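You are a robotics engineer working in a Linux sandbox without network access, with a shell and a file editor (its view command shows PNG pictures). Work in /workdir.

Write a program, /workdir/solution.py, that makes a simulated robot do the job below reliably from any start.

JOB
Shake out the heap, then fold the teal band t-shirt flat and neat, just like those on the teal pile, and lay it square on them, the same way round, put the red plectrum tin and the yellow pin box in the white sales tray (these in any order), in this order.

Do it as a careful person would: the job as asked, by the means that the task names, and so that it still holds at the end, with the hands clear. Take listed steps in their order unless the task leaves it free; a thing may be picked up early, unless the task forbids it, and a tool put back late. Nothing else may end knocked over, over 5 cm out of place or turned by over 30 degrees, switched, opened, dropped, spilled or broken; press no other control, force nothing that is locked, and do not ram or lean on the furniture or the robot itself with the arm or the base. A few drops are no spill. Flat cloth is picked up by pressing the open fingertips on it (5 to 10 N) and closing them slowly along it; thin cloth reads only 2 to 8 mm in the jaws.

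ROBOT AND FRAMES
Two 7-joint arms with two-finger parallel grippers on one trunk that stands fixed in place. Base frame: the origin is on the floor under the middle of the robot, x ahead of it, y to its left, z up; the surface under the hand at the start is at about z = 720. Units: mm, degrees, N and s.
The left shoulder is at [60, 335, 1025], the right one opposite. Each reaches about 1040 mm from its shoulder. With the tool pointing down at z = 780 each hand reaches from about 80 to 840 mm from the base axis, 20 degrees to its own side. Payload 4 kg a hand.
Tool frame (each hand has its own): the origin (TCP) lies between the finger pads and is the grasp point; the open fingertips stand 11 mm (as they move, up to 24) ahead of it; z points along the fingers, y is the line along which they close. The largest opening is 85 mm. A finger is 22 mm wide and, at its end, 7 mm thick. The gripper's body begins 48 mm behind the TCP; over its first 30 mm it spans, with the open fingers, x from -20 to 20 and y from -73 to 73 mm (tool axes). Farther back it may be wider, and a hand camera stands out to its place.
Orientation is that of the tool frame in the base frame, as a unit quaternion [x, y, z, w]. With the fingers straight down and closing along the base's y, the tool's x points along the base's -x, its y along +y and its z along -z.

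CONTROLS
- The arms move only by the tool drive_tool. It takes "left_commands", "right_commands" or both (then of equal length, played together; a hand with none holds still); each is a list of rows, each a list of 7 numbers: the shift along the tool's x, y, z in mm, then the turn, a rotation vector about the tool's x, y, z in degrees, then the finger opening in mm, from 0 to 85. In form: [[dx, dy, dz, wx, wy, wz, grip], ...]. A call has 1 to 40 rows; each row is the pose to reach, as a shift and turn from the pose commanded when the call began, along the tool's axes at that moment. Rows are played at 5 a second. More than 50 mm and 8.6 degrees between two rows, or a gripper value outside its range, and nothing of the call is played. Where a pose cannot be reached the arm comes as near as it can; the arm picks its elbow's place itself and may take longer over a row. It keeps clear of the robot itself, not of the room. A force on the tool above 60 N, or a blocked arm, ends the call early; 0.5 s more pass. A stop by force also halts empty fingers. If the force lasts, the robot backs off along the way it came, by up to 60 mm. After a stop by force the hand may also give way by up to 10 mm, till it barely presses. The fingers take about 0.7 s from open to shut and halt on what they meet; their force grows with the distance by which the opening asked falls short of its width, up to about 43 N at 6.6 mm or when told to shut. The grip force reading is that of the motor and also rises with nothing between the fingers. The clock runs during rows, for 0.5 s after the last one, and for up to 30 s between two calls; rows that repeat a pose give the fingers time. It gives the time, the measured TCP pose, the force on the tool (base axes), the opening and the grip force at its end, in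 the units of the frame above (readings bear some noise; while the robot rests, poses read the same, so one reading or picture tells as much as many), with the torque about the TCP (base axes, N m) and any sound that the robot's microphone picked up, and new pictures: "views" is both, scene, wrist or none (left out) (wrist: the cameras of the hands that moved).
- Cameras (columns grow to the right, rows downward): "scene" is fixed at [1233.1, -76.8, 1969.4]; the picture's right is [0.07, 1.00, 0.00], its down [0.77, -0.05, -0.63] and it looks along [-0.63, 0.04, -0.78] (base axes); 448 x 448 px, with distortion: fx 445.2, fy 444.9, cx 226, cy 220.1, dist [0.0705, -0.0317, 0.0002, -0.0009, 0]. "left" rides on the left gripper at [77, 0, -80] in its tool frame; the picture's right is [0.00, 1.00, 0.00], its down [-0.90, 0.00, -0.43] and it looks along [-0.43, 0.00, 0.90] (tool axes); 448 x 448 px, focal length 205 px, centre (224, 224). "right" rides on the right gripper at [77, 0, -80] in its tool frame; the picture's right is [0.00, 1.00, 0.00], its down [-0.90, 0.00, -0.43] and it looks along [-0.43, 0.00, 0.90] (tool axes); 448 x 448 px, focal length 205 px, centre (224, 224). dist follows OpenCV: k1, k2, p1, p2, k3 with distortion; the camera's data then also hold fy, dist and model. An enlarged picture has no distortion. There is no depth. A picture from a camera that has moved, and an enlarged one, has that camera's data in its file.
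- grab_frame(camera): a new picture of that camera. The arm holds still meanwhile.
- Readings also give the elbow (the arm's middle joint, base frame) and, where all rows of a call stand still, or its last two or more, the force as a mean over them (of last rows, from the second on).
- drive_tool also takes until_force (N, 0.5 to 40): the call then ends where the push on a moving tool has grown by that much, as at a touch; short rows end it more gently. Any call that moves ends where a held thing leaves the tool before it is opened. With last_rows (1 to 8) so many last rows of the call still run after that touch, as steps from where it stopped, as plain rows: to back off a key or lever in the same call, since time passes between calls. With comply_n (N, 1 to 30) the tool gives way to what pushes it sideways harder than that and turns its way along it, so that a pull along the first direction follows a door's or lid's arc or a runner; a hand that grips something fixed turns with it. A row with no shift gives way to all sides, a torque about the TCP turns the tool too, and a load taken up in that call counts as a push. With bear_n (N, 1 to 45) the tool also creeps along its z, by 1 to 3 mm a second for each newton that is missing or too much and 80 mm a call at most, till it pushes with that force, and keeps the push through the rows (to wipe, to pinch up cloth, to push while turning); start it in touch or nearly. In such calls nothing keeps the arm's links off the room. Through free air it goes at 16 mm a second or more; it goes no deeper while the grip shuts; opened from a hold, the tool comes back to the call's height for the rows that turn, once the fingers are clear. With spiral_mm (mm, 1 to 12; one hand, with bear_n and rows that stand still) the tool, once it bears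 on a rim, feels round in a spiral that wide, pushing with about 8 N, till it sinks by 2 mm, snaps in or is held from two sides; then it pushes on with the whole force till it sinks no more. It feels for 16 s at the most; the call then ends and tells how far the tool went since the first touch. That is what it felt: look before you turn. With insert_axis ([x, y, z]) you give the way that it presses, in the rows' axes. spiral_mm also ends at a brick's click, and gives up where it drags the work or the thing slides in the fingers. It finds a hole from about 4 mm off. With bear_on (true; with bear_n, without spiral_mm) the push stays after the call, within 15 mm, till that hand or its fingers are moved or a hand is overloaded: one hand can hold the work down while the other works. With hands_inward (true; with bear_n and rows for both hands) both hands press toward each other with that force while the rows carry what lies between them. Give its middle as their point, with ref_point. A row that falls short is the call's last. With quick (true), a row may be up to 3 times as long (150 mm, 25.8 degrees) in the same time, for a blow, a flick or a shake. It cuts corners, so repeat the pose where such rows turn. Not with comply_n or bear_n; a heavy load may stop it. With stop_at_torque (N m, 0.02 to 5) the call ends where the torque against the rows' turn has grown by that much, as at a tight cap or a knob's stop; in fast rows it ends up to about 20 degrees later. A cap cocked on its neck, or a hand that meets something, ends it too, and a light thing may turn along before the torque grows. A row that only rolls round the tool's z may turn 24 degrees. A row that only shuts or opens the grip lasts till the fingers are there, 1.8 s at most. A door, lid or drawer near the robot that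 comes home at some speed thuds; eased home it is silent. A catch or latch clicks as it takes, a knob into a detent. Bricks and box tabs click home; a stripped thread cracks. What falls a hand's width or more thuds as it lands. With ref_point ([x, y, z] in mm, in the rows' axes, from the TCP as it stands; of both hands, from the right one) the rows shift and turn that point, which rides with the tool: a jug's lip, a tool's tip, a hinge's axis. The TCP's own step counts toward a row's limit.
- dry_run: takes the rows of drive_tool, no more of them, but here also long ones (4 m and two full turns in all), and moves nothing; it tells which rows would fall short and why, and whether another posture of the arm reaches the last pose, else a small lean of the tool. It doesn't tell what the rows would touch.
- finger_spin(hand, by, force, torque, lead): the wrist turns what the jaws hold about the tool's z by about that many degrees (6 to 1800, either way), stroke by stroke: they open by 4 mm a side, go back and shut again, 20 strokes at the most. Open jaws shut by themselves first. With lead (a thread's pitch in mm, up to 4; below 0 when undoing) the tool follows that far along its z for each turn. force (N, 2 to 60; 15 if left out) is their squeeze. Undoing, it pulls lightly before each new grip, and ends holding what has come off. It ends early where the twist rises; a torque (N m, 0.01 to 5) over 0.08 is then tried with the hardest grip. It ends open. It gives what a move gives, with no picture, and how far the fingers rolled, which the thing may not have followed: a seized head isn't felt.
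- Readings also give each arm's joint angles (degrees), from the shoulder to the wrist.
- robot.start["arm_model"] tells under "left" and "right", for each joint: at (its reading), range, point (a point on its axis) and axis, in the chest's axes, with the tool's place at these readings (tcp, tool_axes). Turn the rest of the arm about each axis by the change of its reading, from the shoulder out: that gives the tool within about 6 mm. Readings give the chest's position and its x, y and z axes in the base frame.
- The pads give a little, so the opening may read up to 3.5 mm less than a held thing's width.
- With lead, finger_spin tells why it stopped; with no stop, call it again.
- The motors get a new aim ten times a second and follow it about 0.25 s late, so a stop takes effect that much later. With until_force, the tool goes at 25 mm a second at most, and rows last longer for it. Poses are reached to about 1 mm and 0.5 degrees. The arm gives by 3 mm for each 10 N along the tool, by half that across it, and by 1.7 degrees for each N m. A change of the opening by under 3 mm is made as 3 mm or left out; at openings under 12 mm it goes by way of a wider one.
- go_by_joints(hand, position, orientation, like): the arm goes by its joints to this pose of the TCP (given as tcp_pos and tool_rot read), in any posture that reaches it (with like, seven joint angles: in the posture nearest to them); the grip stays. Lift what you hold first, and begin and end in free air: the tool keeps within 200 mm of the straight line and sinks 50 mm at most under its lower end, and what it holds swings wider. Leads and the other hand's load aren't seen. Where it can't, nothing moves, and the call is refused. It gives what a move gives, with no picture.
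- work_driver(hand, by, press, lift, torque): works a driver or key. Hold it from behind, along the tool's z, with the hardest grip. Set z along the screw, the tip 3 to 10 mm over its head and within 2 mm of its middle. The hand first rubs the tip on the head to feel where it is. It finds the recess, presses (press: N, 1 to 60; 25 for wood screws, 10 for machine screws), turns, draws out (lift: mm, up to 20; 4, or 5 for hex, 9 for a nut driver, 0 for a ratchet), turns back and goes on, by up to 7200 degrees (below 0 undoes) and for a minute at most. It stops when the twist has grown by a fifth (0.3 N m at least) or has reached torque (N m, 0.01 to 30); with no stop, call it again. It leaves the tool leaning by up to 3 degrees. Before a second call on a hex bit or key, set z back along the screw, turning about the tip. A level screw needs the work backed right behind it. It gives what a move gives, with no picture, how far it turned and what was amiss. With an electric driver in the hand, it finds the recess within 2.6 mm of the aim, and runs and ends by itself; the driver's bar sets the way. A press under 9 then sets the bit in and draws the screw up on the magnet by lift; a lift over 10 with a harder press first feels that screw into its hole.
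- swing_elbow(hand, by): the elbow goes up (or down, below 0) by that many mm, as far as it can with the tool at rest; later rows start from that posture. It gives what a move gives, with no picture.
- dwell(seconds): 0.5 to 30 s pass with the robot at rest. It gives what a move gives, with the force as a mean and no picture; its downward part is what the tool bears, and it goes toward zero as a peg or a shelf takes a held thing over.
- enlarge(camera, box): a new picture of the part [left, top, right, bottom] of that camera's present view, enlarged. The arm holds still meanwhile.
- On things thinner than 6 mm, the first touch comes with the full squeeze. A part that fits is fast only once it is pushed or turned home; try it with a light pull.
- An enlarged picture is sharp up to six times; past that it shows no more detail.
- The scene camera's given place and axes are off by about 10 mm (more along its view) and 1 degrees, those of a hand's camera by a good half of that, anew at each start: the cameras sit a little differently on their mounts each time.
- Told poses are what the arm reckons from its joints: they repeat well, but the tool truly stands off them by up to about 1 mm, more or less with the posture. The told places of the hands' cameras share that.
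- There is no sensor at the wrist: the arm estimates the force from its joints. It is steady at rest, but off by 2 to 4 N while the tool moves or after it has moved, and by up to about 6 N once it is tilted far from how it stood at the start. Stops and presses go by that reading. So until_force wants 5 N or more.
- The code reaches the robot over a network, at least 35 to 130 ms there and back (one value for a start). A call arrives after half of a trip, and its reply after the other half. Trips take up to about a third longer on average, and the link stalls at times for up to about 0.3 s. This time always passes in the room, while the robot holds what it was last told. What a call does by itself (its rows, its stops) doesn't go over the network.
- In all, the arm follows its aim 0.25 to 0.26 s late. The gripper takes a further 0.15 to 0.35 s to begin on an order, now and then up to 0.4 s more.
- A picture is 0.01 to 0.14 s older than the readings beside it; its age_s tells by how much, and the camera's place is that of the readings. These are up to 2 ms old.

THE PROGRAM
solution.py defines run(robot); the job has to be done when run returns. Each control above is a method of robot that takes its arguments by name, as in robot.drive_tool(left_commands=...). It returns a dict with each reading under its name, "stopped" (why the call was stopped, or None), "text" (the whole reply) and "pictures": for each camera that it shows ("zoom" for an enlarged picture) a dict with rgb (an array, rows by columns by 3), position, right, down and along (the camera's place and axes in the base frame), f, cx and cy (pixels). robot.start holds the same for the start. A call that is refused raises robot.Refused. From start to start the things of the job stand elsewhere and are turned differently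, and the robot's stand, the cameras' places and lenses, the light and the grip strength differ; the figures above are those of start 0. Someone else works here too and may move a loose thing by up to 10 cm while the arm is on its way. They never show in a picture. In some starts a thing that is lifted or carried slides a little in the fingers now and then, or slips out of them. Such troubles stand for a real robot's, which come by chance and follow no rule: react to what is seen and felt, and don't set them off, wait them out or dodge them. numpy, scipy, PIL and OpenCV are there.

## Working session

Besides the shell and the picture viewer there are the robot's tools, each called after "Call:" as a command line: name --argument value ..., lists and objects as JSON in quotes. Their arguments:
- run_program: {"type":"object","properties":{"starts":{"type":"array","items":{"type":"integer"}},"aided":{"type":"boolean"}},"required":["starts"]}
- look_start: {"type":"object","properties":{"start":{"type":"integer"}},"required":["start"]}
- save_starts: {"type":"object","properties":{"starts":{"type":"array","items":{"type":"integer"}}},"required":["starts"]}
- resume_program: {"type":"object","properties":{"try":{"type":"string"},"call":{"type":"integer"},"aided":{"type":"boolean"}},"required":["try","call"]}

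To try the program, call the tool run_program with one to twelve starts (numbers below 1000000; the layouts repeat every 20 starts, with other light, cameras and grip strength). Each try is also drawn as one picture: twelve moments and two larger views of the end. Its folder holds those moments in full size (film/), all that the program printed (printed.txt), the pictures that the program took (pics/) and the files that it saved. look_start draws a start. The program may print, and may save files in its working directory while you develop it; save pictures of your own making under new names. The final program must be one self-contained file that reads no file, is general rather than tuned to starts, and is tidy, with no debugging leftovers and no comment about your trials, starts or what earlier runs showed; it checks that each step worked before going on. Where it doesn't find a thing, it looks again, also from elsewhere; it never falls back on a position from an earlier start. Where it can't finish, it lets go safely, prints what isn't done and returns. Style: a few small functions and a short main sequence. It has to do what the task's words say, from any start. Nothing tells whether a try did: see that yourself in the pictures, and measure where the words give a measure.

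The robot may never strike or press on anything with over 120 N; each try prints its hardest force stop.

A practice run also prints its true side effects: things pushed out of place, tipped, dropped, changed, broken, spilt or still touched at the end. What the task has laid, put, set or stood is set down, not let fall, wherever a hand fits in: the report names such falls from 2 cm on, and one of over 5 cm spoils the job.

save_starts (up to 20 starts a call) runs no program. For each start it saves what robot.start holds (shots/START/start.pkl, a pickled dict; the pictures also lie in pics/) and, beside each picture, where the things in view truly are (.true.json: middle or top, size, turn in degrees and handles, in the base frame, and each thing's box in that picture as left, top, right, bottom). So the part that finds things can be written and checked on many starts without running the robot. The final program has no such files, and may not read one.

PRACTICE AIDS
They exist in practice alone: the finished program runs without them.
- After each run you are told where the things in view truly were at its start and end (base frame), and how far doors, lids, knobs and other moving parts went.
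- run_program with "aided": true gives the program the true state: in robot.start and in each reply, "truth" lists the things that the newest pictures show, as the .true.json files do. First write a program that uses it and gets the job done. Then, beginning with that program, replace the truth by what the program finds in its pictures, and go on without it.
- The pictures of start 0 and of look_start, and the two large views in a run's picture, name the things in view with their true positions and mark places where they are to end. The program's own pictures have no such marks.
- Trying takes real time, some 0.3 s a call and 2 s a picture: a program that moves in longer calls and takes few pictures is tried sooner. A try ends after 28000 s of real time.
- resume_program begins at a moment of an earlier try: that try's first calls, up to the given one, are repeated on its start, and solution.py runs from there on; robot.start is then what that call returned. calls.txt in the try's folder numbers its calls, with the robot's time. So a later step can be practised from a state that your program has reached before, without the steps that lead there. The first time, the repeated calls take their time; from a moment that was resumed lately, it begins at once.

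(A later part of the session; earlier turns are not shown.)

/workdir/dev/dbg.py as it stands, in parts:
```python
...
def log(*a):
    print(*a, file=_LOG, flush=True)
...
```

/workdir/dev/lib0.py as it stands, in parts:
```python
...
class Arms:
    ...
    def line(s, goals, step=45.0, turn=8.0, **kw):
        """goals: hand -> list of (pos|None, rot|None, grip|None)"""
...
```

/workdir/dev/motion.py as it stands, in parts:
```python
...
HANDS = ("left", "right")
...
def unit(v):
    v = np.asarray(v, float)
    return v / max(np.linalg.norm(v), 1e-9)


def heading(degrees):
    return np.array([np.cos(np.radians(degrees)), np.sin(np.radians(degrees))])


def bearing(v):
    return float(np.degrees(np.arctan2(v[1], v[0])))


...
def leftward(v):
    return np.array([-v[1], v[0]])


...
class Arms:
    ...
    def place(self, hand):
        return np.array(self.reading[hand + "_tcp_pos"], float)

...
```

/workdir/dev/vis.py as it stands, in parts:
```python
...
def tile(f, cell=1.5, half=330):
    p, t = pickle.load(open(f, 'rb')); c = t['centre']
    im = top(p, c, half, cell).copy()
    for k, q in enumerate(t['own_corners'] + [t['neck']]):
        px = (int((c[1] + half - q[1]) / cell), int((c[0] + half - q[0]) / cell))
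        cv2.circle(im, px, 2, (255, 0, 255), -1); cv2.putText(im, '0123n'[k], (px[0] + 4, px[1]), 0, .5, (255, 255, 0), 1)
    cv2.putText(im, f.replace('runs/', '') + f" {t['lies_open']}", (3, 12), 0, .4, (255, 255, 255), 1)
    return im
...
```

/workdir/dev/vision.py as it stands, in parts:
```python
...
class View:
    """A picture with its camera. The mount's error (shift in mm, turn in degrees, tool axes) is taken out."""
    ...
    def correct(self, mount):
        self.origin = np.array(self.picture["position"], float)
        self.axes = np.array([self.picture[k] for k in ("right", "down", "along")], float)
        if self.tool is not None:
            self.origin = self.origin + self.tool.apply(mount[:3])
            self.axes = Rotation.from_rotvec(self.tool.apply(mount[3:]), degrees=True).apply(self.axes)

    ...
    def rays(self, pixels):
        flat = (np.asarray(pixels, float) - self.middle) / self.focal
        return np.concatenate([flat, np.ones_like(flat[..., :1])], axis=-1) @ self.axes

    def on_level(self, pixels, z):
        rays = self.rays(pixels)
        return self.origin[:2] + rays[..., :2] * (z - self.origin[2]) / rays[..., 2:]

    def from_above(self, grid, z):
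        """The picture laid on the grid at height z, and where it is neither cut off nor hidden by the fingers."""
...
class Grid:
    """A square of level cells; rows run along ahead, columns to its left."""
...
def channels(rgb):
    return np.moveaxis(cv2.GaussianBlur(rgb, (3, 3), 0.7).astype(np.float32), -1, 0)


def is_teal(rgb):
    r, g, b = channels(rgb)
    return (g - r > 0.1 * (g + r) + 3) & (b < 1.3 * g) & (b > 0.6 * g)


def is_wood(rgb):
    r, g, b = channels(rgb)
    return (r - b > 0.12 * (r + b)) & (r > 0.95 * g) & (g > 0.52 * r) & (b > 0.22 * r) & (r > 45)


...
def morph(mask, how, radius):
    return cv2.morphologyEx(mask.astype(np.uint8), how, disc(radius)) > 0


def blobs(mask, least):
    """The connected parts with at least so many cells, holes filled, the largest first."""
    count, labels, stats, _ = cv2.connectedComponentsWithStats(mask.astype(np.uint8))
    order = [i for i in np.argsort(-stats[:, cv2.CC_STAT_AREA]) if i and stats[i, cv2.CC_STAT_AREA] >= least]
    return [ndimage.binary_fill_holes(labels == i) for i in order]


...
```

View /workdir/v/b.png

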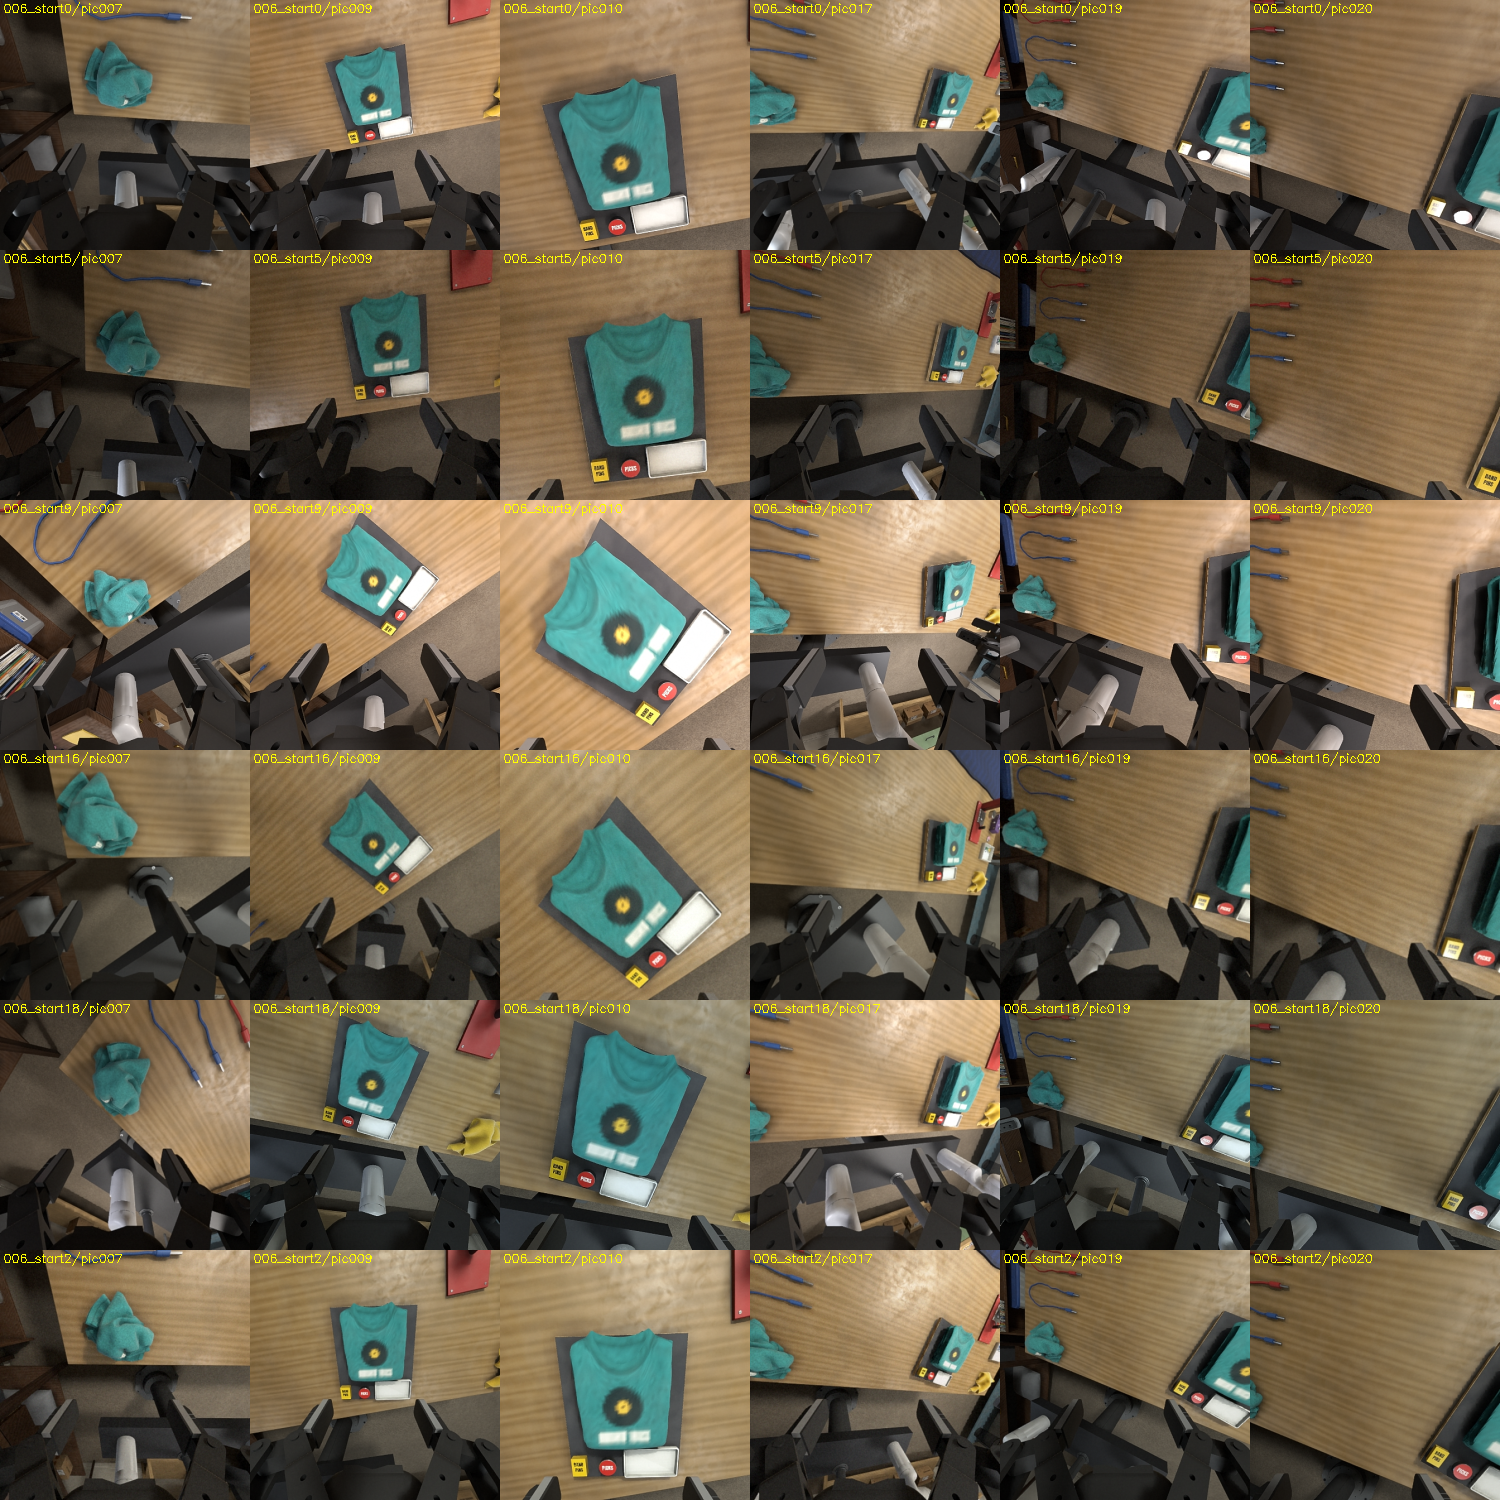

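```bash
cd /workdir; cat > dev/off.py <<'EOF'
import pickle, json, glob, sys
exec(open('/workdir/dev/motion.py').read()+open('/workdir/dev/vision.py').read())
def load(run, k):
    p, t = pickle.load(open(f'/workdir/runs/{run}/pic{k:03d}.pkl', 'rb'))
    v = View(p, p['hand'], Rotation.from_quat(p['tool']) if p['tool'] else None); v.all = p.get('all'); v.shirt = t
    return v
def thing(vs, name, key='centre'):
    c = [t for v in vs for t in v.all or [] if t['name'] == name]
    return max(c, key=lambda t: t.get('centre', [0, 0, 0])[2])[key] if c else None
def sheet(ims, cols, out):
    ims = list(ims)
    while len(ims) % cols: ims.append(np.zeros_like(ims[0]))
    cv2.imwrite(out, np.vstack([np.hstack(ims[i:i + cols]) for i in range(0, len(ims), cols)])[..., ::-1])
def up(im): return np.ascontiguousarray(im[::-1, ::-1])
S6 = [0, 1, 2, 3, 5, 7, 9, 13, 15, 16, 18, 19]
EOF
cat > dev/t3.py <<'EOF'
exec(open('/workdir/dev/off.py').read())
def bare_table(rgb, sample):
    r, g, b = np.log(channels(rgb) + 4)
    warm, green = r - b, g - (0.62 * r + 0.38 * b)
    w, n = np.median(warm[sample]), np.median(green[sample])
    return (warm > 0.62 * w) & (warm < 1.5 * w) & (np.abs(green - n) < 0.09)
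ims = []
for s in S6:
    vs = [load(f'006_start{s}', k) for k in (17, 19)]
    mid = (np.array(thing(vs, 'teal band t-shirt')) + thing(vs, 'folded teal t-shirt'))[:2] / 2
    G = Grid(mid, 600, cell=4)
    for v in vs:
        rgb, shown = v.from_above(G, 720)
        sample = shown & (np.linalg.norm(G.points - mid, axis=-1) < 120)
        m = bare_table(rgb, sample) & shown
        o = rgb.copy(); o[~shown] //= 3; o[m] = (o[m] * .6 + [0, 0, 100]).astype('u1')
        ims.append(up(o))
sheet(ims, 6, 'v/b.png')
EOF
python3 dev/t3.py
```

```text
Traceback (most recent call last):
  File "/workdir/dev/t3.py", line 10, in <module>
    mid = (np.array(thing(vs, 'teal band t-shirt')) + thing(vs, 'folded teal t-shirt'))[:2] / 2
           ~~~~~~~~~~~~~~~~~~~~~~~~~~~~~~~~~~~~~~~~~^~~~~~~~~~~~~~~~~~~~~~~~~~~~~~~~~~
TypeError: unsupported operand type(s) for +: 'float' and 'NoneType'
```

View /workdir/v/b.png

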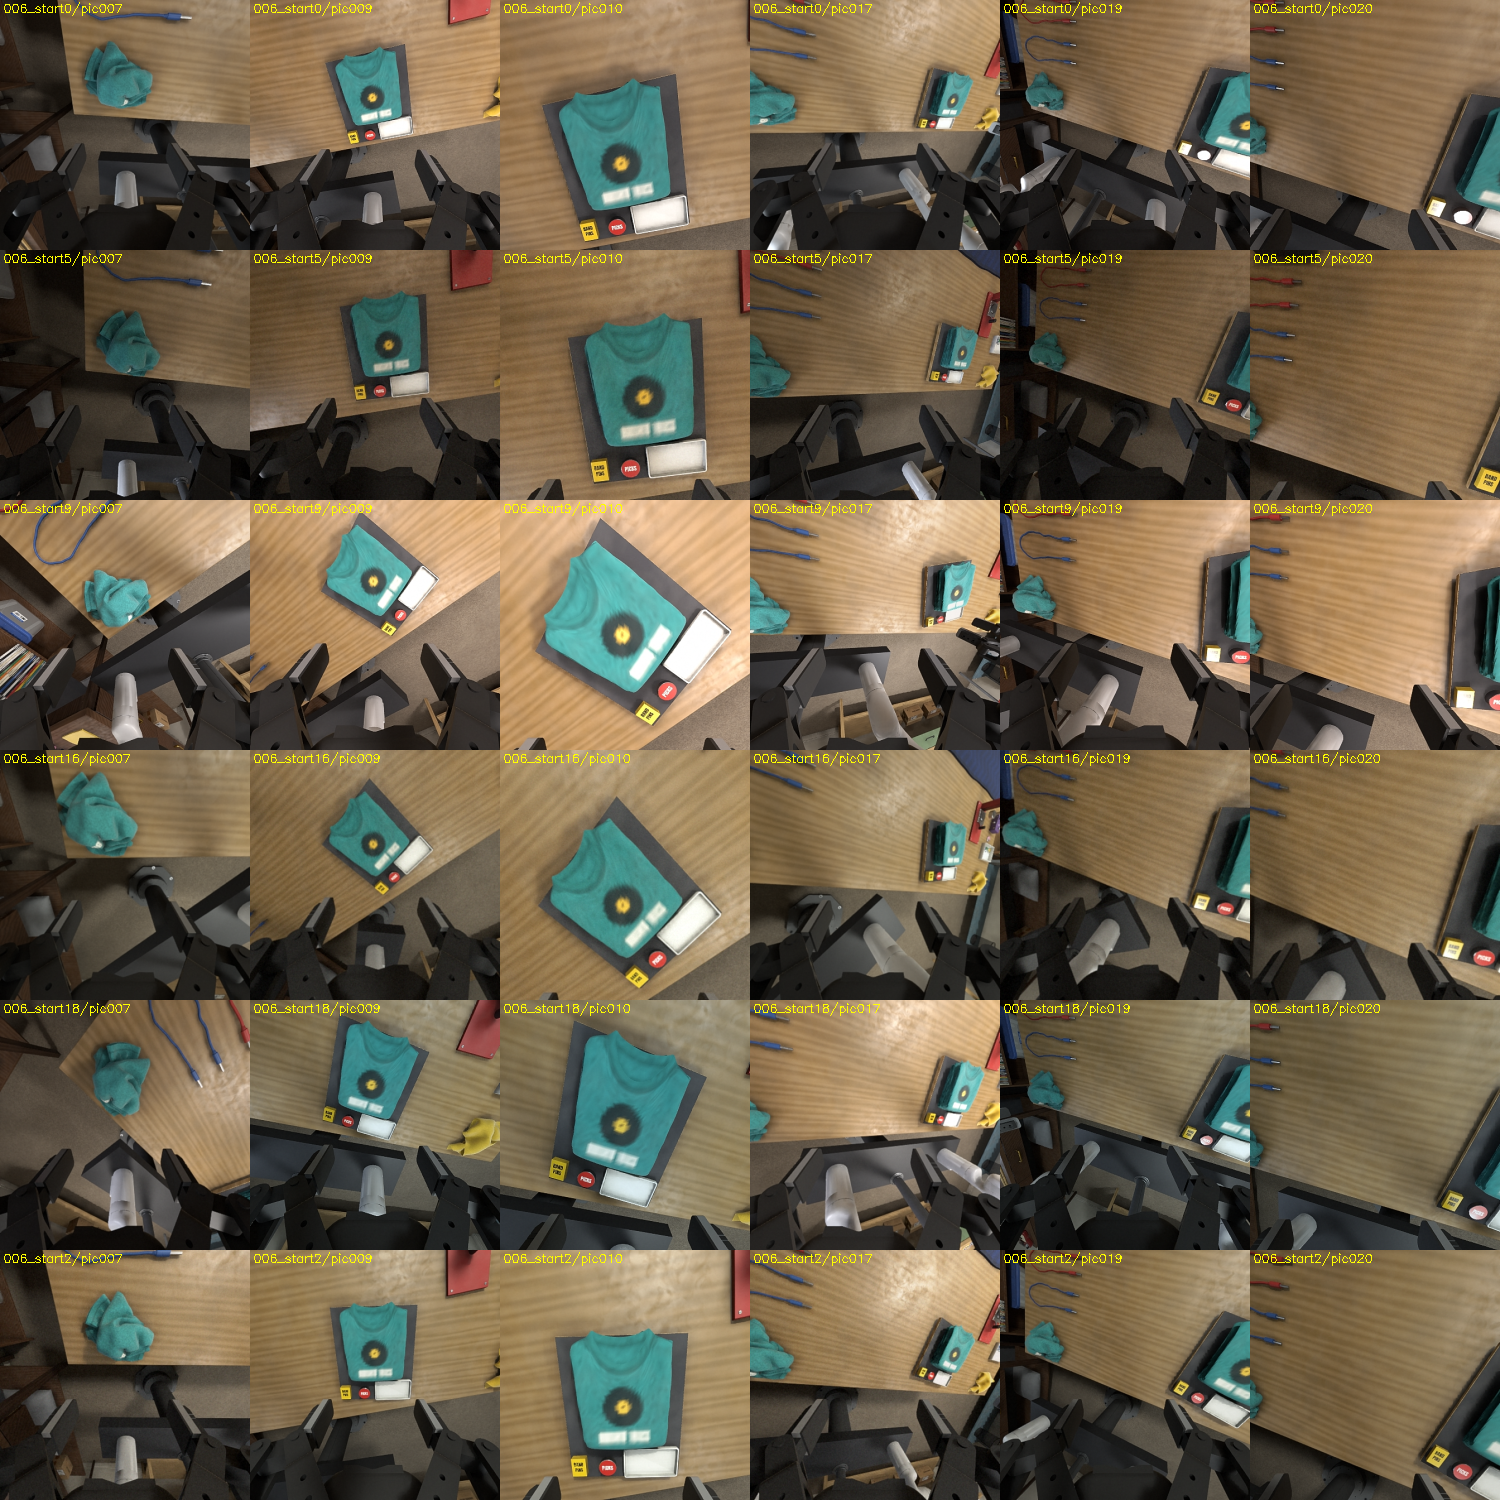

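```bash
cd /workdir; rm -f v/b.png; sed -i "s/    mid = (np.array(thing(vs, 'teal band t-shirt')) + thing(vs, 'folded teal t-shirt'))\[:2\] \/ 2/    al = [load(f'006_start{s}', k) for k in (7, 9)]; mid = (np.array(thing(al, 'teal band t-shirt')) + thing(al, 'folded teal t-shirt'))[:2] \/ 2/; s/Grid(mid, 600, cell=4)/Grid(mid, 600, cell=5)/" dev/t3.py; python3 dev/t3.py
```

```text
(no output)
```

View /workdir/v/b.png

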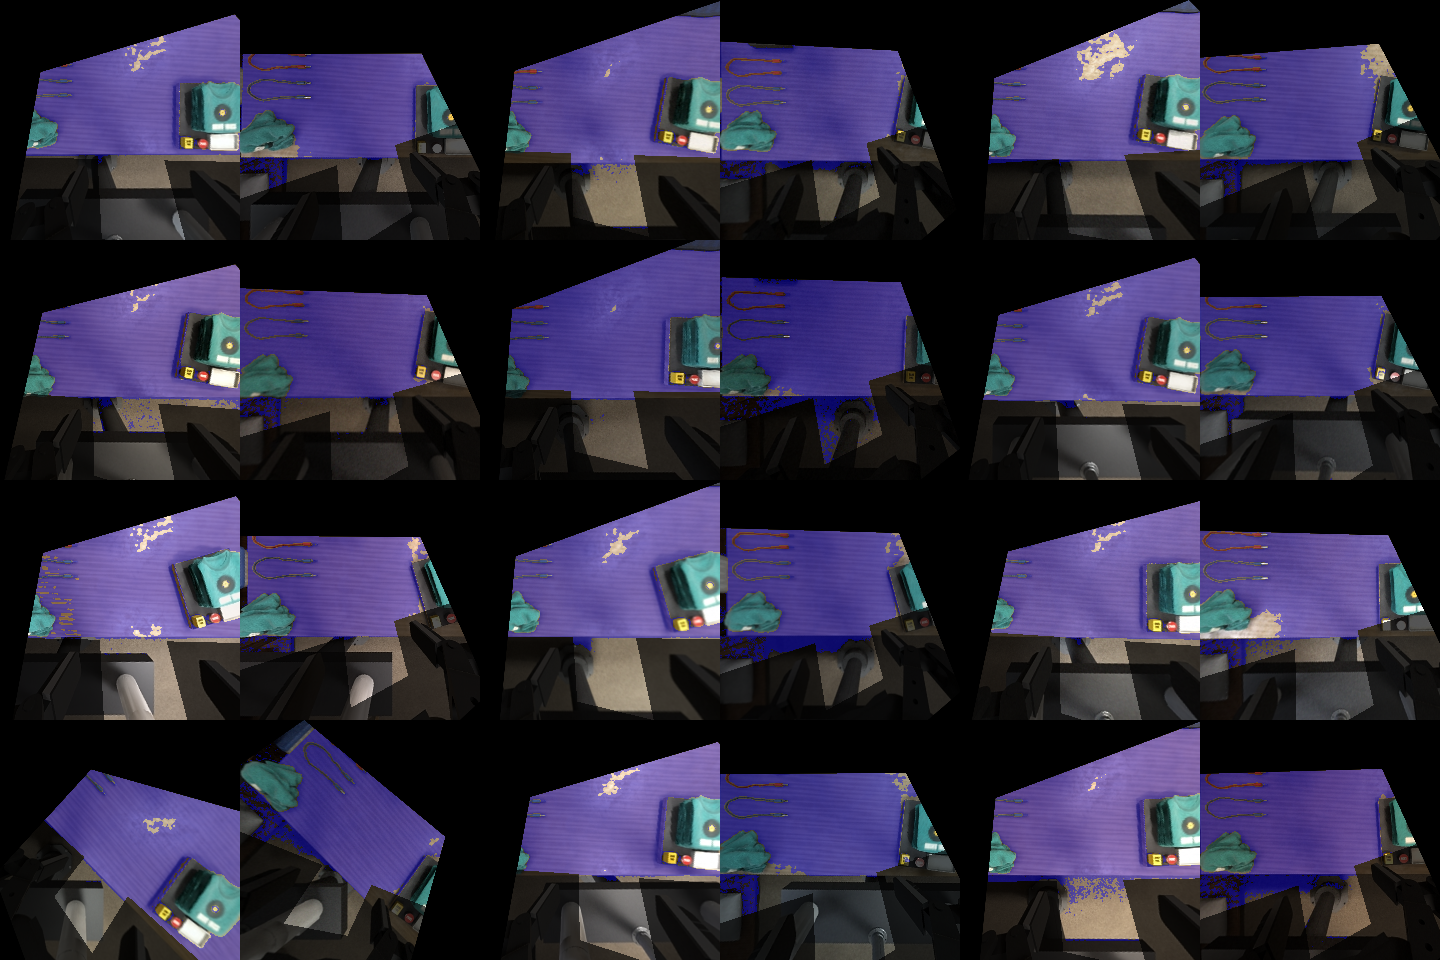

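```bash
cd /workdir; cat > dev/survey2.py <<'EOF'


def near_edge(views, heap, pile, table):
    """The direction into the table and the point of its near edge before the gap between heap and pile."""
    middle = (heap + pile) / 2
    grid = Grid(middle, 360, leftward(unit(pile - heap)) * np.sign(leftward(pile - heap) @ middle), 3)
    step, count = 0, 0
    for view in views:
        rgb, shown = view.from_above(grid, table)
        r, g, b = np.log(channels(rgb) + 6)
        shown = morph(shown & ~is_teal(rgb), cv2.MORPH_ERODE, 3)
        step, count = step + shown * np.clip(np.gradient(2 * r - b, axis=0), -0.1, 0.1), count + shown
    offsets, lines = grid.points - middle, []
    for turn in np.arange(-25, 25, 0.5):
        ahead = heading(bearing(grid.axes[0]) + turn)
        gap = np.abs(offsets @ leftward(ahead)) < 250
        rows = np.clip(offsets[gap] @ ahead / -3, 0, 120).astype(int)
        rise = np.bincount(rows, step[gap], 121) / (np.bincount(rows, count[gap], 121) + 60)
        lines += [(rise[row], -3 * (row + 0.5), ahead) for row in range(1, 120)]
    strongest = max(line[0] for line in lines)
    first = max(depth for rise, depth, _ in lines if rise > 0.6 * strongest)
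    _, depth, ahead = max((line for line in lines if line[1] > first - 20), key=lambda line: line[0])
    return ahead, middle + depth * ahead


def things_on_table(views, grid, table, bare):
    """The cells that more of the views than not show in another colour than the bare place has."""
    votes = 0
    for view in views:
        rgb, shown = view.from_above(grid, table)
        r, g, b = np.log(channels(rgb) + 4)
        sample = shown & (np.linalg.norm(grid.points - bare, axis=-1) < 120)
        if sample.any():
            warm, green = r - b, g - 0.62 * r - 0.38 * b
            glare = (g > np.median(g[sample]) + 0.1) & (warm > 0.05)
            odd = (warm < 0.5 * np.median(warm[sample])) & ~glare | (np.abs(green - np.median(green[sample])) > 0.13)
            votes = votes + shown * np.where(odd, 1.01, -1)
    return votes > 0
EOF
cat > dev/t3.py <<'EOF'
exec(open('/workdir/dev/off.py').read()+open('/workdir/dev/survey2.py').read())
import time
ims = []
for s in S6:
    vs = [load(f'006_start{s}', k) for k in (17, 19, 18, 20)]
    al = [load(f'006_start{s}', k) for k in (7, 9)]; heap = np.array(thing(al, 'teal band t-shirt'))[:2]; pile = np.array(thing(al, 'folded teal t-shirt'))[:2]
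    t0=time.time(); u, e = near_edge(vs[:2], heap, pile, 720); print(s, bearing(u), (e @ u).round(), round(time.time()-t0,2))
    G = Grid(e + 300 * u, 500, u, cell=3)
    m = things_on_table(vs, G, 720, e + 150 * u)
    o, shown = vs[1].from_above(G, 720); o2, _ = vs[0].from_above(G, 720); o[~shown] = o2[~shown]
    o[m] = (255, 0, 255); o[int(200/3)] = 255
    ims.append(up(o))
sheet(ims, 4, 'v/b.png')
EOF
rm -f v/b.png; python3 dev/t3.py
```

```text
0 3.3206075682238225 372.0 0.19
1 -0.2837645941248237 519.0 0.15
2 -1.228970954183593 463.0 0.18
3 -0.7823103361316529 373.0 0.18
5 -0.2769435897368684 564.0 0.14
7 -2.5778044285248534 280.0 0.14
9 -0.10314241981167882 275.0 0.17
13 0.2673082914466285 570.0 0.13
15 0.2770027664261523 321.0 0.17
16 -45.389722373333065 469.0 0.18
18 -0.14257657537939572 221.0 0.18
19 0.2131230227910379 525.0 0.18
```

View /workdir/v/b.png

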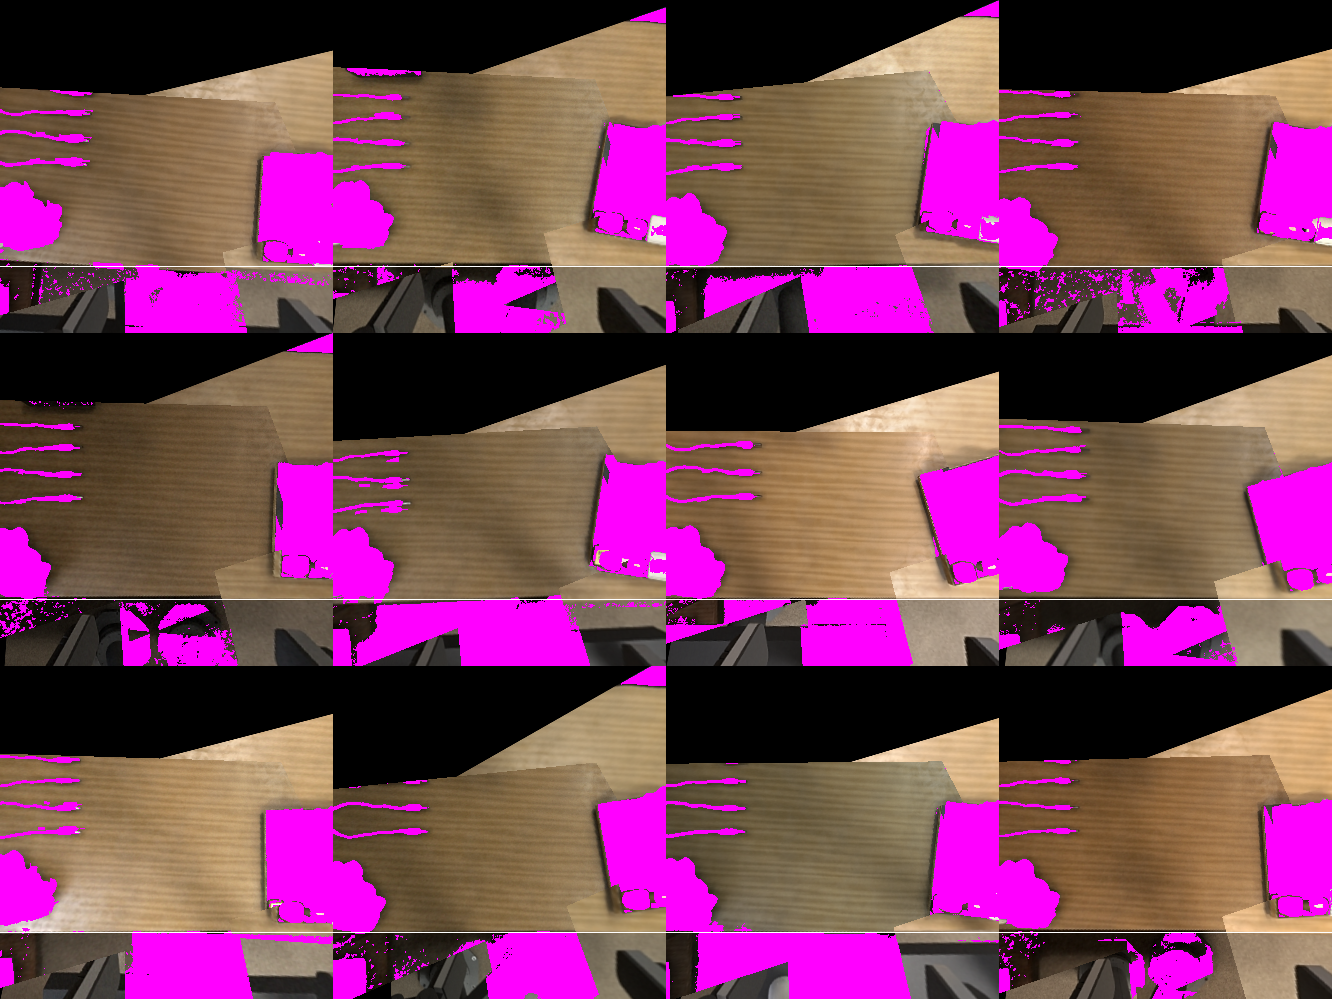

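```bash
cd /workdir; cat > dev/calib.py <<'EOF'


def shared_marks(first, second, grid, z):
    """Pixels in two views that show the same marks, and whether these lie on bare wood."""
    maps, usable, wood = [], True, True
    for view in (first, second):
        rgb, shown = view.from_above(grid, z)
        tone = np.log(channels(rgb).sum(axis=0) + 20)
        maps.append(np.clip(128 + 500 * (tone - cv2.GaussianBlur(tone, (0, 0), 8)), 0, 255).astype(np.uint8))
        usable, wood = usable & morph(shown, cv2.MORPH_ERODE, 10), wood & morph(is_wood(rgb), cv2.MORPH_ERODE, 10)
    marks = cv2.goodFeaturesToTrack(maps[0], 300, 0.001, 12, mask=usable.astype(np.uint8), blockSize=9)
    if marks is None:
        return np.zeros((0, 2)), np.zeros((0, 2)), np.zeros(0, bool)
    there, found, _ = cv2.calcOpticalFlowPyrLK(*maps, marks, None, winSize=(21, 21))
    back = cv2.calcOpticalFlowPyrLK(*maps[::-1], there, None, winSize=(21, 21))[0]
    good = (found[:, 0] > 0) & (np.linalg.norm(back - marks, axis=-1)[:, 0] < 0.3)
    cells = [points[good, 0, ::-1] for points in (marks, there)]
    pixels = [view.pixels(np.insert(grid.place(c), 2, z, axis=1)) for view, c in zip((first, second), cells)]
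    return *pixels, wood[tuple(cells[0].astype(int).T)]


def mount_errors(pairs, table):
    """The errors of both camera mounts that make the rays to shared marks meet."""
    def misfit(errors):
        mounts, gaps = dict(zip(HANDS, errors.reshape(2, 6))), [errors / np.tile([4, 4, 4, 0.5, 0.5, 0.5], 2)]
        for first, second, here, there, level in pairs:
            for view in (first, second):
                view.correct(mounts[view.hand])
            apart = first.on_level(here, table) - second.on_level(there, table)
            across = np.cross(first.rays(here), second.rays(there))
            skew = across @ (second.origin - first.origin) / np.linalg.norm(across, axis=1)
            gaps += [apart[level].ravel(), skew[~level]]
        return np.concatenate(gaps)

    errors = np.zeros(12)
    for scale in (4, 1):
        errors = optimize.least_squares(misfit, errors, loss="cauchy", f_scale=scale, max_nfev=15).x
    return dict(zip(HANDS, errors.reshape(2, 6)))
EOF
cat > dev/t4.py <<'EOF'
exec(open('/workdir/dev/off.py').read()+open('/workdir/dev/calib.py').read())
import time
def errs(vs):
    out = {h: [] for h in HANDS}
    for v in vs:
        for t in v.all or []:
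            if t['name'] in ('red plectrum tin', 'yellow pin box') or 'plug' in t['name']:
                b = t['box']
                if min(b) < 2 or max(b) > 445 or 'plug' in t['name']: continue
                p = np.array([b[0] + b[2], b[1] + b[3]]) / 2 - .5
                out[v.hand].append(np.linalg.norm(v.on_level(p, t['centre'][2]) - t['centre'][:2]))
    return {h: np.round(e, 0).astype(int).tolist() for h, e in out.items()}
for s in S6:
    V = {k: load(f'006_start{s}', k) for k in (2,3,4,5,7,8,9,10,12,13,14,15,17,18,19,20)}
    al = [V[7], V[9]]; heap = np.array(thing(al, 'teal band t-shirt'))[:2]; pile = np.array(thing(al, 'folded teal t-shirt'))[:2]; mid=(heap+pile)/2
    t0 = time.time(); pairs = []
    for a, b, c in [(3,8,heap),(8,13,heap),(3,13,heap),(5,10,pile),(10,15,pile),(5,15,pile),(18,20,mid),(7,18,heap),(9,20,pile)]:
        pairs.append((V[a], V[b], *shared_marks(V[a], V[b], Grid(c, 350), 720)))
    before = errs(V.values()); m = mount_errors(pairs, 720)
    for v in V.values(): v.correct(m[v.hand])
    print(s, round(time.time() - t0, 1), [(len(p[2]), int(p[4].sum())) for p in pairs], m['left'].round(1), m['right'].round(1)); print('  ', before, '\n  ', errs(V.values()))
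EOF
python3 dev/t4.py; python3 -c "
import pickle
p,t=pickle.load(open('runs/006_start0/pic010.pkl','rb')); print([(x['name'],x.get('box')) for x in p['all']], p['f'],p['cx'],p['cy'])"
```

```text
[('teal band t-shirt', None), ('red plectrum tin', None), ('tray', None), ('yellow pin box', None), ('folded teal t-shirt', None), ('folded teal t-shirt', None), ('folded teal t-shirt', None), ('black merch board', None), ('white sales tray', None), ('blue lead plug', None), ('blue jack lead', None), ('blue lead plug', None)] 344.1 224.8 375.9Traceback (most recent call last):
  File "/workdir/dev/t4.py", line 19, in <module>
    before = errs(V.values()); m = mount_errors(pairs, 720)
  File "/workdir/dev/t4.py", line 8, in errs
    b = t['box']
        ~^^^^^^^
KeyError: 'box'
```

```bash
cd /workdir; python3 - <<'EOF'
s=open('dev/t4.py').read()
a=s.index("def errs"); b=s.index("for s in S6")
s=s[:a]+'''def errs(vs):
    out = {h: [] for h in HANDS}; vs=list(vs)
    for v in vs:
        if v.focal < 210: continue
        seen = set()
        for t in [t for w in vs for t in w.all or []]:
            key = (t['name'], tuple(t.get('centre', [])))
            if key in seen: continue
            seen.add(key)
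            if t['name'] in ('red plectrum tin', 'blue lead plug'):
                G = Grid(t['centre'], 45 , cell=1); rgb, sh = v.from_above(G, t['centre'][2] + (5 if 'tin' in t['name'] else 0)); r, g, b = channels(rgb)
                if not sh.all(): continue
                m = (r > 1.7 * g) if 'tin' in t['name'] else (b > 1.1 * r)
                bl = blobs(morph(ndimage.binary_fill_holes(m), cv2.MORPH_OPEN, 5), 200)
                if bl: out[v.hand].append((G.points[bl[0]].mean(0) - t['centre'][:2]))
    return {h: np.round(e, 0).astype(int).tolist() for h, e in out.items()}
'''+s[b:]
open('dev/t4.py','w').write(s)
EOF
python3 dev/t4.py | tr -d ' ' | cut -c1-330
```

```text
01.0[(27,10),(31,11),(19,8),(83,13),(75,10),(70,5),(37,34),(3,3),(8,8)][0.6-0.7-5.90.1-0.60.1][-0.70.-1.4-0.30.7-0.4]
{'left':[[-2,8],[7,0],[4,-1],[3,0]],'right':[[-6,0],[-7,8],[1,8],[-5,8],[-5,7]]}
{'left':[[1,1],[-3,-5],[0,2],[0,2]],'right':[[-3,2],[-3,3],[-3,4],[0,6],[0,6]]}
11.1[(47,18),(47,16),(22,8),(67,7),(61,6),(57,1),(44,41),(1,1),(6,6)][-1.82.89.6-0.40.2-0.1][4.11.6-7.20.8-0.10.2]
{'left':[[0,12],[1,12]],'right':[[8,-4],[0,-4],[0,4],[-2,-14],[-4,-13]]}
{'left':[[1,1]],'right':[[1,0],[0,1],[1,2],[1,3],[0,2]]}
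20.9[(40,16),(25,9),(19,6),(59,7),(50,1),(62,1),(51,49),(3,3),(3,3)][-4.2.4.30.0.7-0.1][2.80.3-3.9-0.20.5-0.3]
{'left':[[0,-2],[-9,-10],[-2,5],[-2,5]],'right':[[-8,5],[2,7],[-7,0],[-8,-1]]}
{'left':[[-1,2],[-2,-7]],'right':[[-3,1],[-4,1],[-3,2],[0,2],[0,1]]}
31.1[(38,8),(36,13),(29,10),(71,11),(69,6),(71,2),(33,28),(1,1),(2,2)][-0.9-1.-4.70.10.1-0.1][-8.8-0.20.3-0.0.2-0.1]
{'left':[[2,-2]],'right':[[-3,9],[2,3],[-4,-3],[7,5],[8,3]]}
{'left':[[1,2]],'right':[[-4,2],[-5,3],[-3,4],[1,4],[1,3]]}
51.0[(30,9),(43,13),(22,3),(72,5),(67,6),(71,2),(41,40),(1,1),(4,4)][-1.90.25.40.10.90.3][1.5-2.2-1.50.20.0.2]
{'left':[[-7,5],[-6,5]],'right':[[3,-3],[-3,-4],[-3,2],[-1,-3],[-2,-2]]}
{'left':[[0,4],[0,5]],'right':[[-1,0],[-2,1],[0,1],[0,5],[1,5]]}
71.0[(45,15),(36,13),(22,5),(73,7),(66,1),(67,0),(43,40),(0,0),(8,5)][2.3-0.9-2.4-0.20.6-0.1][-7.-2.9-3.40.4-0.3-0.2]
{'left':[],'right':[[7,8],[8,-6],[-7,-7],[12,-6],[12,-4]]}
{'left':[],'right':[[-1,0],[-2,1],[-1,1],[0,5],[0,5]]}
91.0[(24,3),(37,6),(18,6),(81,17),(77,11),(68,2),(37,34),(0,0),(2,2)][-7.93.111.2-0.-0.1-0.1][-12.30.76.0.10.1-0.1]
{'left':[[8,11],[10,11]],'right':[[3,-6],[-11,-8],[12,9],[13,8]]}
{'left':[[0,1],[0,1]],'right':[[-3,1],[-2,0],[0,3],[1,4]]}
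130.9[(12,4),(22,3),(20,9),(61,7),(72,17),(56,2),(39,37),(1,0),(11,11)][-4.60.49.30.3-0.0.4][5.8-0.4-10.40.2-0.30.2]
{'left':[[8,3],[2,2],[3,3]],'right':[[6,-5],[12,4],[2,3],[-3,-9],[-5,-8]]}
{'left':[[0,1],[-1,0],[-2,-1]],'right':[[0,-3],[11,4],[-1,-1],[0,0],[0,0]]}
150.9[(29,8),(31,8),(12,2),(71,10),(68,2),(65,4),(23,23),(0,0),(4,3)][-3.5-8.75.0.-0.-0.7][0.6-1.50.-0.5-0.20.5]
{'left':[],'right':[[-6,0],[-3,1],[-1,-1],[-1,11],[0,12]]}
{'left':[],'right':[[-3,0],[-4,1],[-3,2],[0,4]]}
161.1[(17,5),(16,3),(13,8),(78,11),(75,11),(59,1),(34,33),(0,0),(0,0)][-0.90.641.70.1-0.1-0.1][-3.2-1.336.3-0.1-0.0.3]
{'left':[[1,1]],'right':[[-1,2],[-2,3],[0,2],[0,1]]}
{'left':[],'right':[[9,-10],[8,-10]]}
180.9[(30,2),(34,14),(6,0),(57,4),(71,5),(51,1),(22,20),(0,0),(5,4)][-4.16.56.4-0.40.10.4][-3.1-1.9-1.-0.10.3-0.7]
{'left':[],'right':[[0,2],[-1,1],[-1,1],[3,-2],[2,-4]]}
{'left':[],'right':[[-2,-1],[-3,0],[-2,0],[0,-1],[0,-1]]}
190.9[(25,9),(30,9),(15,2),(72,8),(64,11),(60,2),(44,42),(4,4),(0,0)][-3.3-3.1-0.20.10.1-0.1][-6.3-4.9-3.70.1-0.10.1]
{'left':[[1,2],[3,-3]],'right':[[7,3],[4,-8],[-7,-6],[6,-7],[5,-7]]}
{'left':[[-2,-1]],'right':[[-2,-2],[-3,-1],[-2,0],[-1,1],[-2,0]]}
```

```bash
cd /workdir; cat > dev/t5.py <<'EOF'
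exec(open('/workdir/dev/off.py').read()+open('/workdir/dev/calib.py').read())
s=16
V = {k: load(f'006_start{s}', k) for k in (2,3,4,5,7,8,9,10,12,13,14,15,17,18,19,20)}
al = [V[7], V[9]]; heap = np.array(thing(al, 'teal band t-shirt'))[:2]; pile = np.array(thing(al, 'folded teal t-shirt'))[:2]; mid=(heap+pile)/2
for a, b, c in [(3,8,heap),(8,13,heap),(3,13,heap),(5,10,pile),(10,15,pile),(18,20,mid)]:
    p,q,w = shared_marks(V[a], V[b], Grid(c, 350), 720)
    print(a,b,V[a].origin,V[b].origin,(V[a].on_level(p,720)-V[b].on_level(q,720))[w].round().astype(int).tolist())
EOF
python3 dev/t5.py | tr -d ' '
```

```text
38[483.2-183.51119.7][576.3-201.21079.3][[29,18],[6,0],[31,-13],[5,-1],[4,-2]]
813[576.3-201.21079.3][561.9-106.81121.4][[0,5],[1,6],[-1,3]]
313[483.2-183.51119.7][561.9-106.81121.4][[34,28],[36,30],[7,5],[8,6],[-33,-34],[8,7],[10,8],[4,3]]
510[173.1-880.1179.8][125.5-944.21179.4][[-1,0],[-10,-9],[-1,-1],[-1,6],[-1,-1],[0,0],[0,0],[1,2],[-4,-5],[-2,-2],[-2,-3]]
1015[125.5-944.21179.4][62.7-892.41178.9][[0,0],[-3,-1],[-4,-4],[-2,-1],[0,0],[-1,-1],[-1,-1],[-2,-1],[-1,0],[-1,0],[1,1]]
1820[456.8-357.21158.9][307.1-703.61158.5][[-29,-26],[-27,-26],[-29,-25],[-5,1],[-33,-26],[-4,3],[-4,2],[-5,0],[-4,0],[-29,-24],[-32,-24],[-4,2],[-28,-25],[-21,-18],[-2,-1],[-2,0],[-1,3],[-2,4],[0,1],[-4,3],[-10,-8],[-4,1],[-1,2],[-2,3],[0,0],[4,5],[-2,2],[0,3],[-5,1],[-1,1],[0,1],[-3,2],[-5,0]]
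```

```bash
cd /workdir; python3 - <<'EOF'
s=open('dev/calib.py').read()
s=s.replace('''    good = (found[:, 0] > 0) & (np.linalg.norm(back - marks, axis=-1)[:, 0] < 0.3)
    cells = [points[good, 0, ::-1] for points in (marks, there)]
    pixels = [view.pixels(np.insert(grid.place(c), 2, z, axis=1)) for view, c in zip((first, second), cells)]
    return *pixels, wood[tuple(cells[0].astype(int).T)]
''','''    marks, there, back = (cells[:, 0, ::-1] for cells in (marks, there, back))
    level = wood[tuple(marks.astype(int).T)]
    good = (found[:, 0] > 0) & (np.linalg.norm(back - marks, axis=1) < 0.3)
    good &= ~level | (np.linalg.norm(there - marks, axis=1) * grid.cell < 26)
    places = [np.insert(grid.place(cells[good]), 2, z, axis=1) for cells in (marks, there)]
    return first.pixels(places[0]), second.pixels(places[1]), level[good]
''')
s=s.replace('''        mounts, gaps = dict(zip(HANDS, errors.reshape(2, 6))), [errors / np.tile([4, 4, 4, 0.5, 0.5, 0.5], 2)]''','''        mounts, gaps = dict(zip(HANDS, errors.reshape(2, 6))), [errors / likely]''')
s=s.replace('''    errors = np.zeros(12)
''','''    errors, likely = np.zeros(12), np.tile([5, 5, 7, 0.5, 0.5, 0.5], 2)
''').replace('''optimize.least_squares(misfit, errors, loss="cauchy", f_scale=scale, max_nfev=15).x''','''optimize.least_squares(misfit, errors, bounds=(-3 * likely, 3 * likely), loss="cauchy",
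                                        f_scale=scale, max_nfev=20).x''')
open('dev/calib.py','w').write(s)
EOF
sed -i 's/,(7,18,heap),(9,20,pile)//; s/\[(len(p\[2\]), int(p\[4\].sum())) for p in pairs\], //; s/; print(.  ., before, .\\n  ., errs/; print(errs/' dev/t4.py; python3 dev/t4.py | tr -d ' ' | cut -c1-330
```

```text
01.0[-3.3-0.516.90.1-0.40.2][-3.10.21.-0.30.7-0.3]
{'left':[[-11,7]],'right':[[7,1],[-2,-7],[-5,-7]]}
10.5[-3.92.621.-0.40.3-0.2][3.11.33.70.8-0.10.]
{'left':[],'right':[[6,-1],[5,-1],[6,0],[0,-4],[-2,-4]]}
20.5[-5.21.98.9-0.0.80.1][2.30.50.9-0.20.5-0.2]
{'left':[[-4,2],[-2,-2]],'right':[[-2,1],[-1,1],[1,-2],[0,-2]]}
30.6[-4.2-1.214.20.10.2-0.3][-10.3-0.421.-0.0.2-0.3]
{'left':[],'right':[[1,-2],[1,-2],[1,-1],[-2,-7],[-4,-8]]}
50.6[-5.50.121.0.11.10.4][-0.6-2.313.60.20.10.1]
{'left':[[-1,-4],[-3,-3]],'right':[[7,-1],[6,0],[7,0],[-1,-3],[-2,-3]]}
70.6[-1.3-0.621.-0.20.70.2][-8.4-2.420.70.4-0.40.]
{'left':[],'right':[[7,-4],[6,-4],[7,-3],[-2,-10],[-5,-10]]}
90.6[-6.53.12.9-0.-0.2-0.1][-11.90.8-1.0.10.1-0.1]
{'left':[[0,5],[1,5]],'right':[[-5,1],[-4,0],[1,8],[3,8]]}
130.7[-6.30.121.0.30.0.2][5.-0.60.80.2-0.3-0.1]
{'left':[[-4,-7],[-6,-6]],'right':[[5,-2],[15,5],[4,-1],[-2,-6],[-4,-5]]}
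150.6[-6.3-8.421.0.0.1-1.][-1.-1.616.5-0.5-0.30.2]
{'left':[],'right':[[3,-3],[3,-2],[3,-1]]}
160.6[1.50.821.0.1-0.1-0.1][-1.5-1.216.7-0.10.0.4]
{'left':[],'right':[[4,-3],[4,-3],[-9,-7]]}
180.6[-4.86.610.8-0.30.10.4][-3.9-1.74.2-0.10.3-0.6]
{'left':[],'right':[[0,-2],[-1,-1],[0,-1],[0,-4],[-1,-4]]}
190.6[-5.4-3.110.50.10.2-0.1][-7.4-5.6.20.1-0.-0.]
{'left':[],'right':[[2,-3],[1,-1],[2,-1],[-3,-6],[-4,-5]]}
```

```bash
cd /workdir; cat > dev/t5.py <<'EOF'
exec(open('/workdir/dev/off.py').read()+open('/workdir/dev/calib.py').read())
for s in (0,7):
  V = {k: load(f'006_start{s}', k) for k in (2,3,4,5,7,8,9,10,12,13,14,15,17,18,19,20)}
  al = [V[7], V[9]]; heap = np.array(thing(al, 'teal band t-shirt'))[:2]; pile = np.array(thing(al, 'folded teal t-shirt'))[:2]; mid=(heap+pile)/2
  for a, b, c in [(3,8,heap),(8,13,heap),(5,10,pile),(10,15,pile),(18,20,mid)]:
    p,q,w = shared_marks(V[a], V[b], Grid(c, 350), 720)
    print(a,b,V[a].origin.round(),V[b].origin.round(),(V[a].on_level(p,720)-V[b].on_level(q,720))[w].round().astype(int).tolist())
EOF
python3 dev/t5.py | tr -d ' '
```

```text
38[490.303.1120.][547.366.1119.][[-5,-4],[-4,23],[-2,-5],[-6,-14],[-5,-5],[-1,-2],[-5,-3],[-5,-3]]
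813[547.366.1119.][484.422.1120.][[4,-6],[2,-6],[2,-5],[3,-4],[3,-5],[3,-4],[3,-5],[3,-5],[3,-4],[3,-7]]
510[607.-394.1160.][632.-459.1179.][[0,-20],[1,-9],[1,-9],[-1,-10],[0,-13],[-1,-11],[1,-7],[0,-11],[0,-10],[-1,-12],[1,-6],[1,-10]]
1015[632.-459.1179.][583.-506.1159.][[-8,1],[-8,0],[-8,1],[-7,-1],[-7,0],[-8,1],[-8,-2],[-10,-14],[-8,0],[-8,-1]]
1820[623.138.1239.][654.-202.1200.][[13,-1],[15,-2],[12,-7],[11,0],[11,-6],[12,0],[15,-1],[16,-1],[10,-4],[12,-6],[14,-6],[15,0],[10,-5],[12,-6],[14,0],[11,-5],[11,-6],[12,-3],[11,-9],[11,0],[14,-7],[14,-2],[11,-4],[13,-12],[13,-4],[11,-5],[11,-3],[13,-7],[11,-4],[13,-5],[12,-2],[13,-3],[12,-5]]
38[404.413.1120.][438.489.1119.][[-19,6],[2,15],[1,-3],[7,1],[-1,14],[4,12],[4,11],[4,7],[4,5],[4,8],[3,10],[3,6],[4,7]]
813[438.489.1119.][358.524.1119.][[-9,3],[-9,5],[-9,3],[-9,2],[-9,7],[-9,2],[-9,6],[-8,7],[-9,6],[-9,3],[-9,4],[-9,5]]
510[500.-338.1160.][550.-402.1160.][[-2,14],[-1,16],[-1,18],[-1,16],[-2,15],[-1,16],[-1,17]]
1015[550.-402.1160.][484.-451.1160.][[16,4]]
1820[520.219.1240.][569.-120.1221.][[-19,1],[-20,2],[-20,11],[-18,5],[-21,5],[-19,5],[-20,3],[-19,17],[-20,8],[-19,3],[-20,8],[-20,9],[-19,6],[-20,5],[-20,6],[-20,10],[-19,3],[-21,6],[-19,6],[-19,2],[-20,6],[-20,11],[-20,7],[-21,5],[-20,6],[-19,6],[-19,5],[-20,5],[-19,2],[-20,3],[-19,5],[-20,4],[-19,1],[-19,4],[-19,6],[-19,6],[-19,0],[-19,0],[-19,5]]
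```

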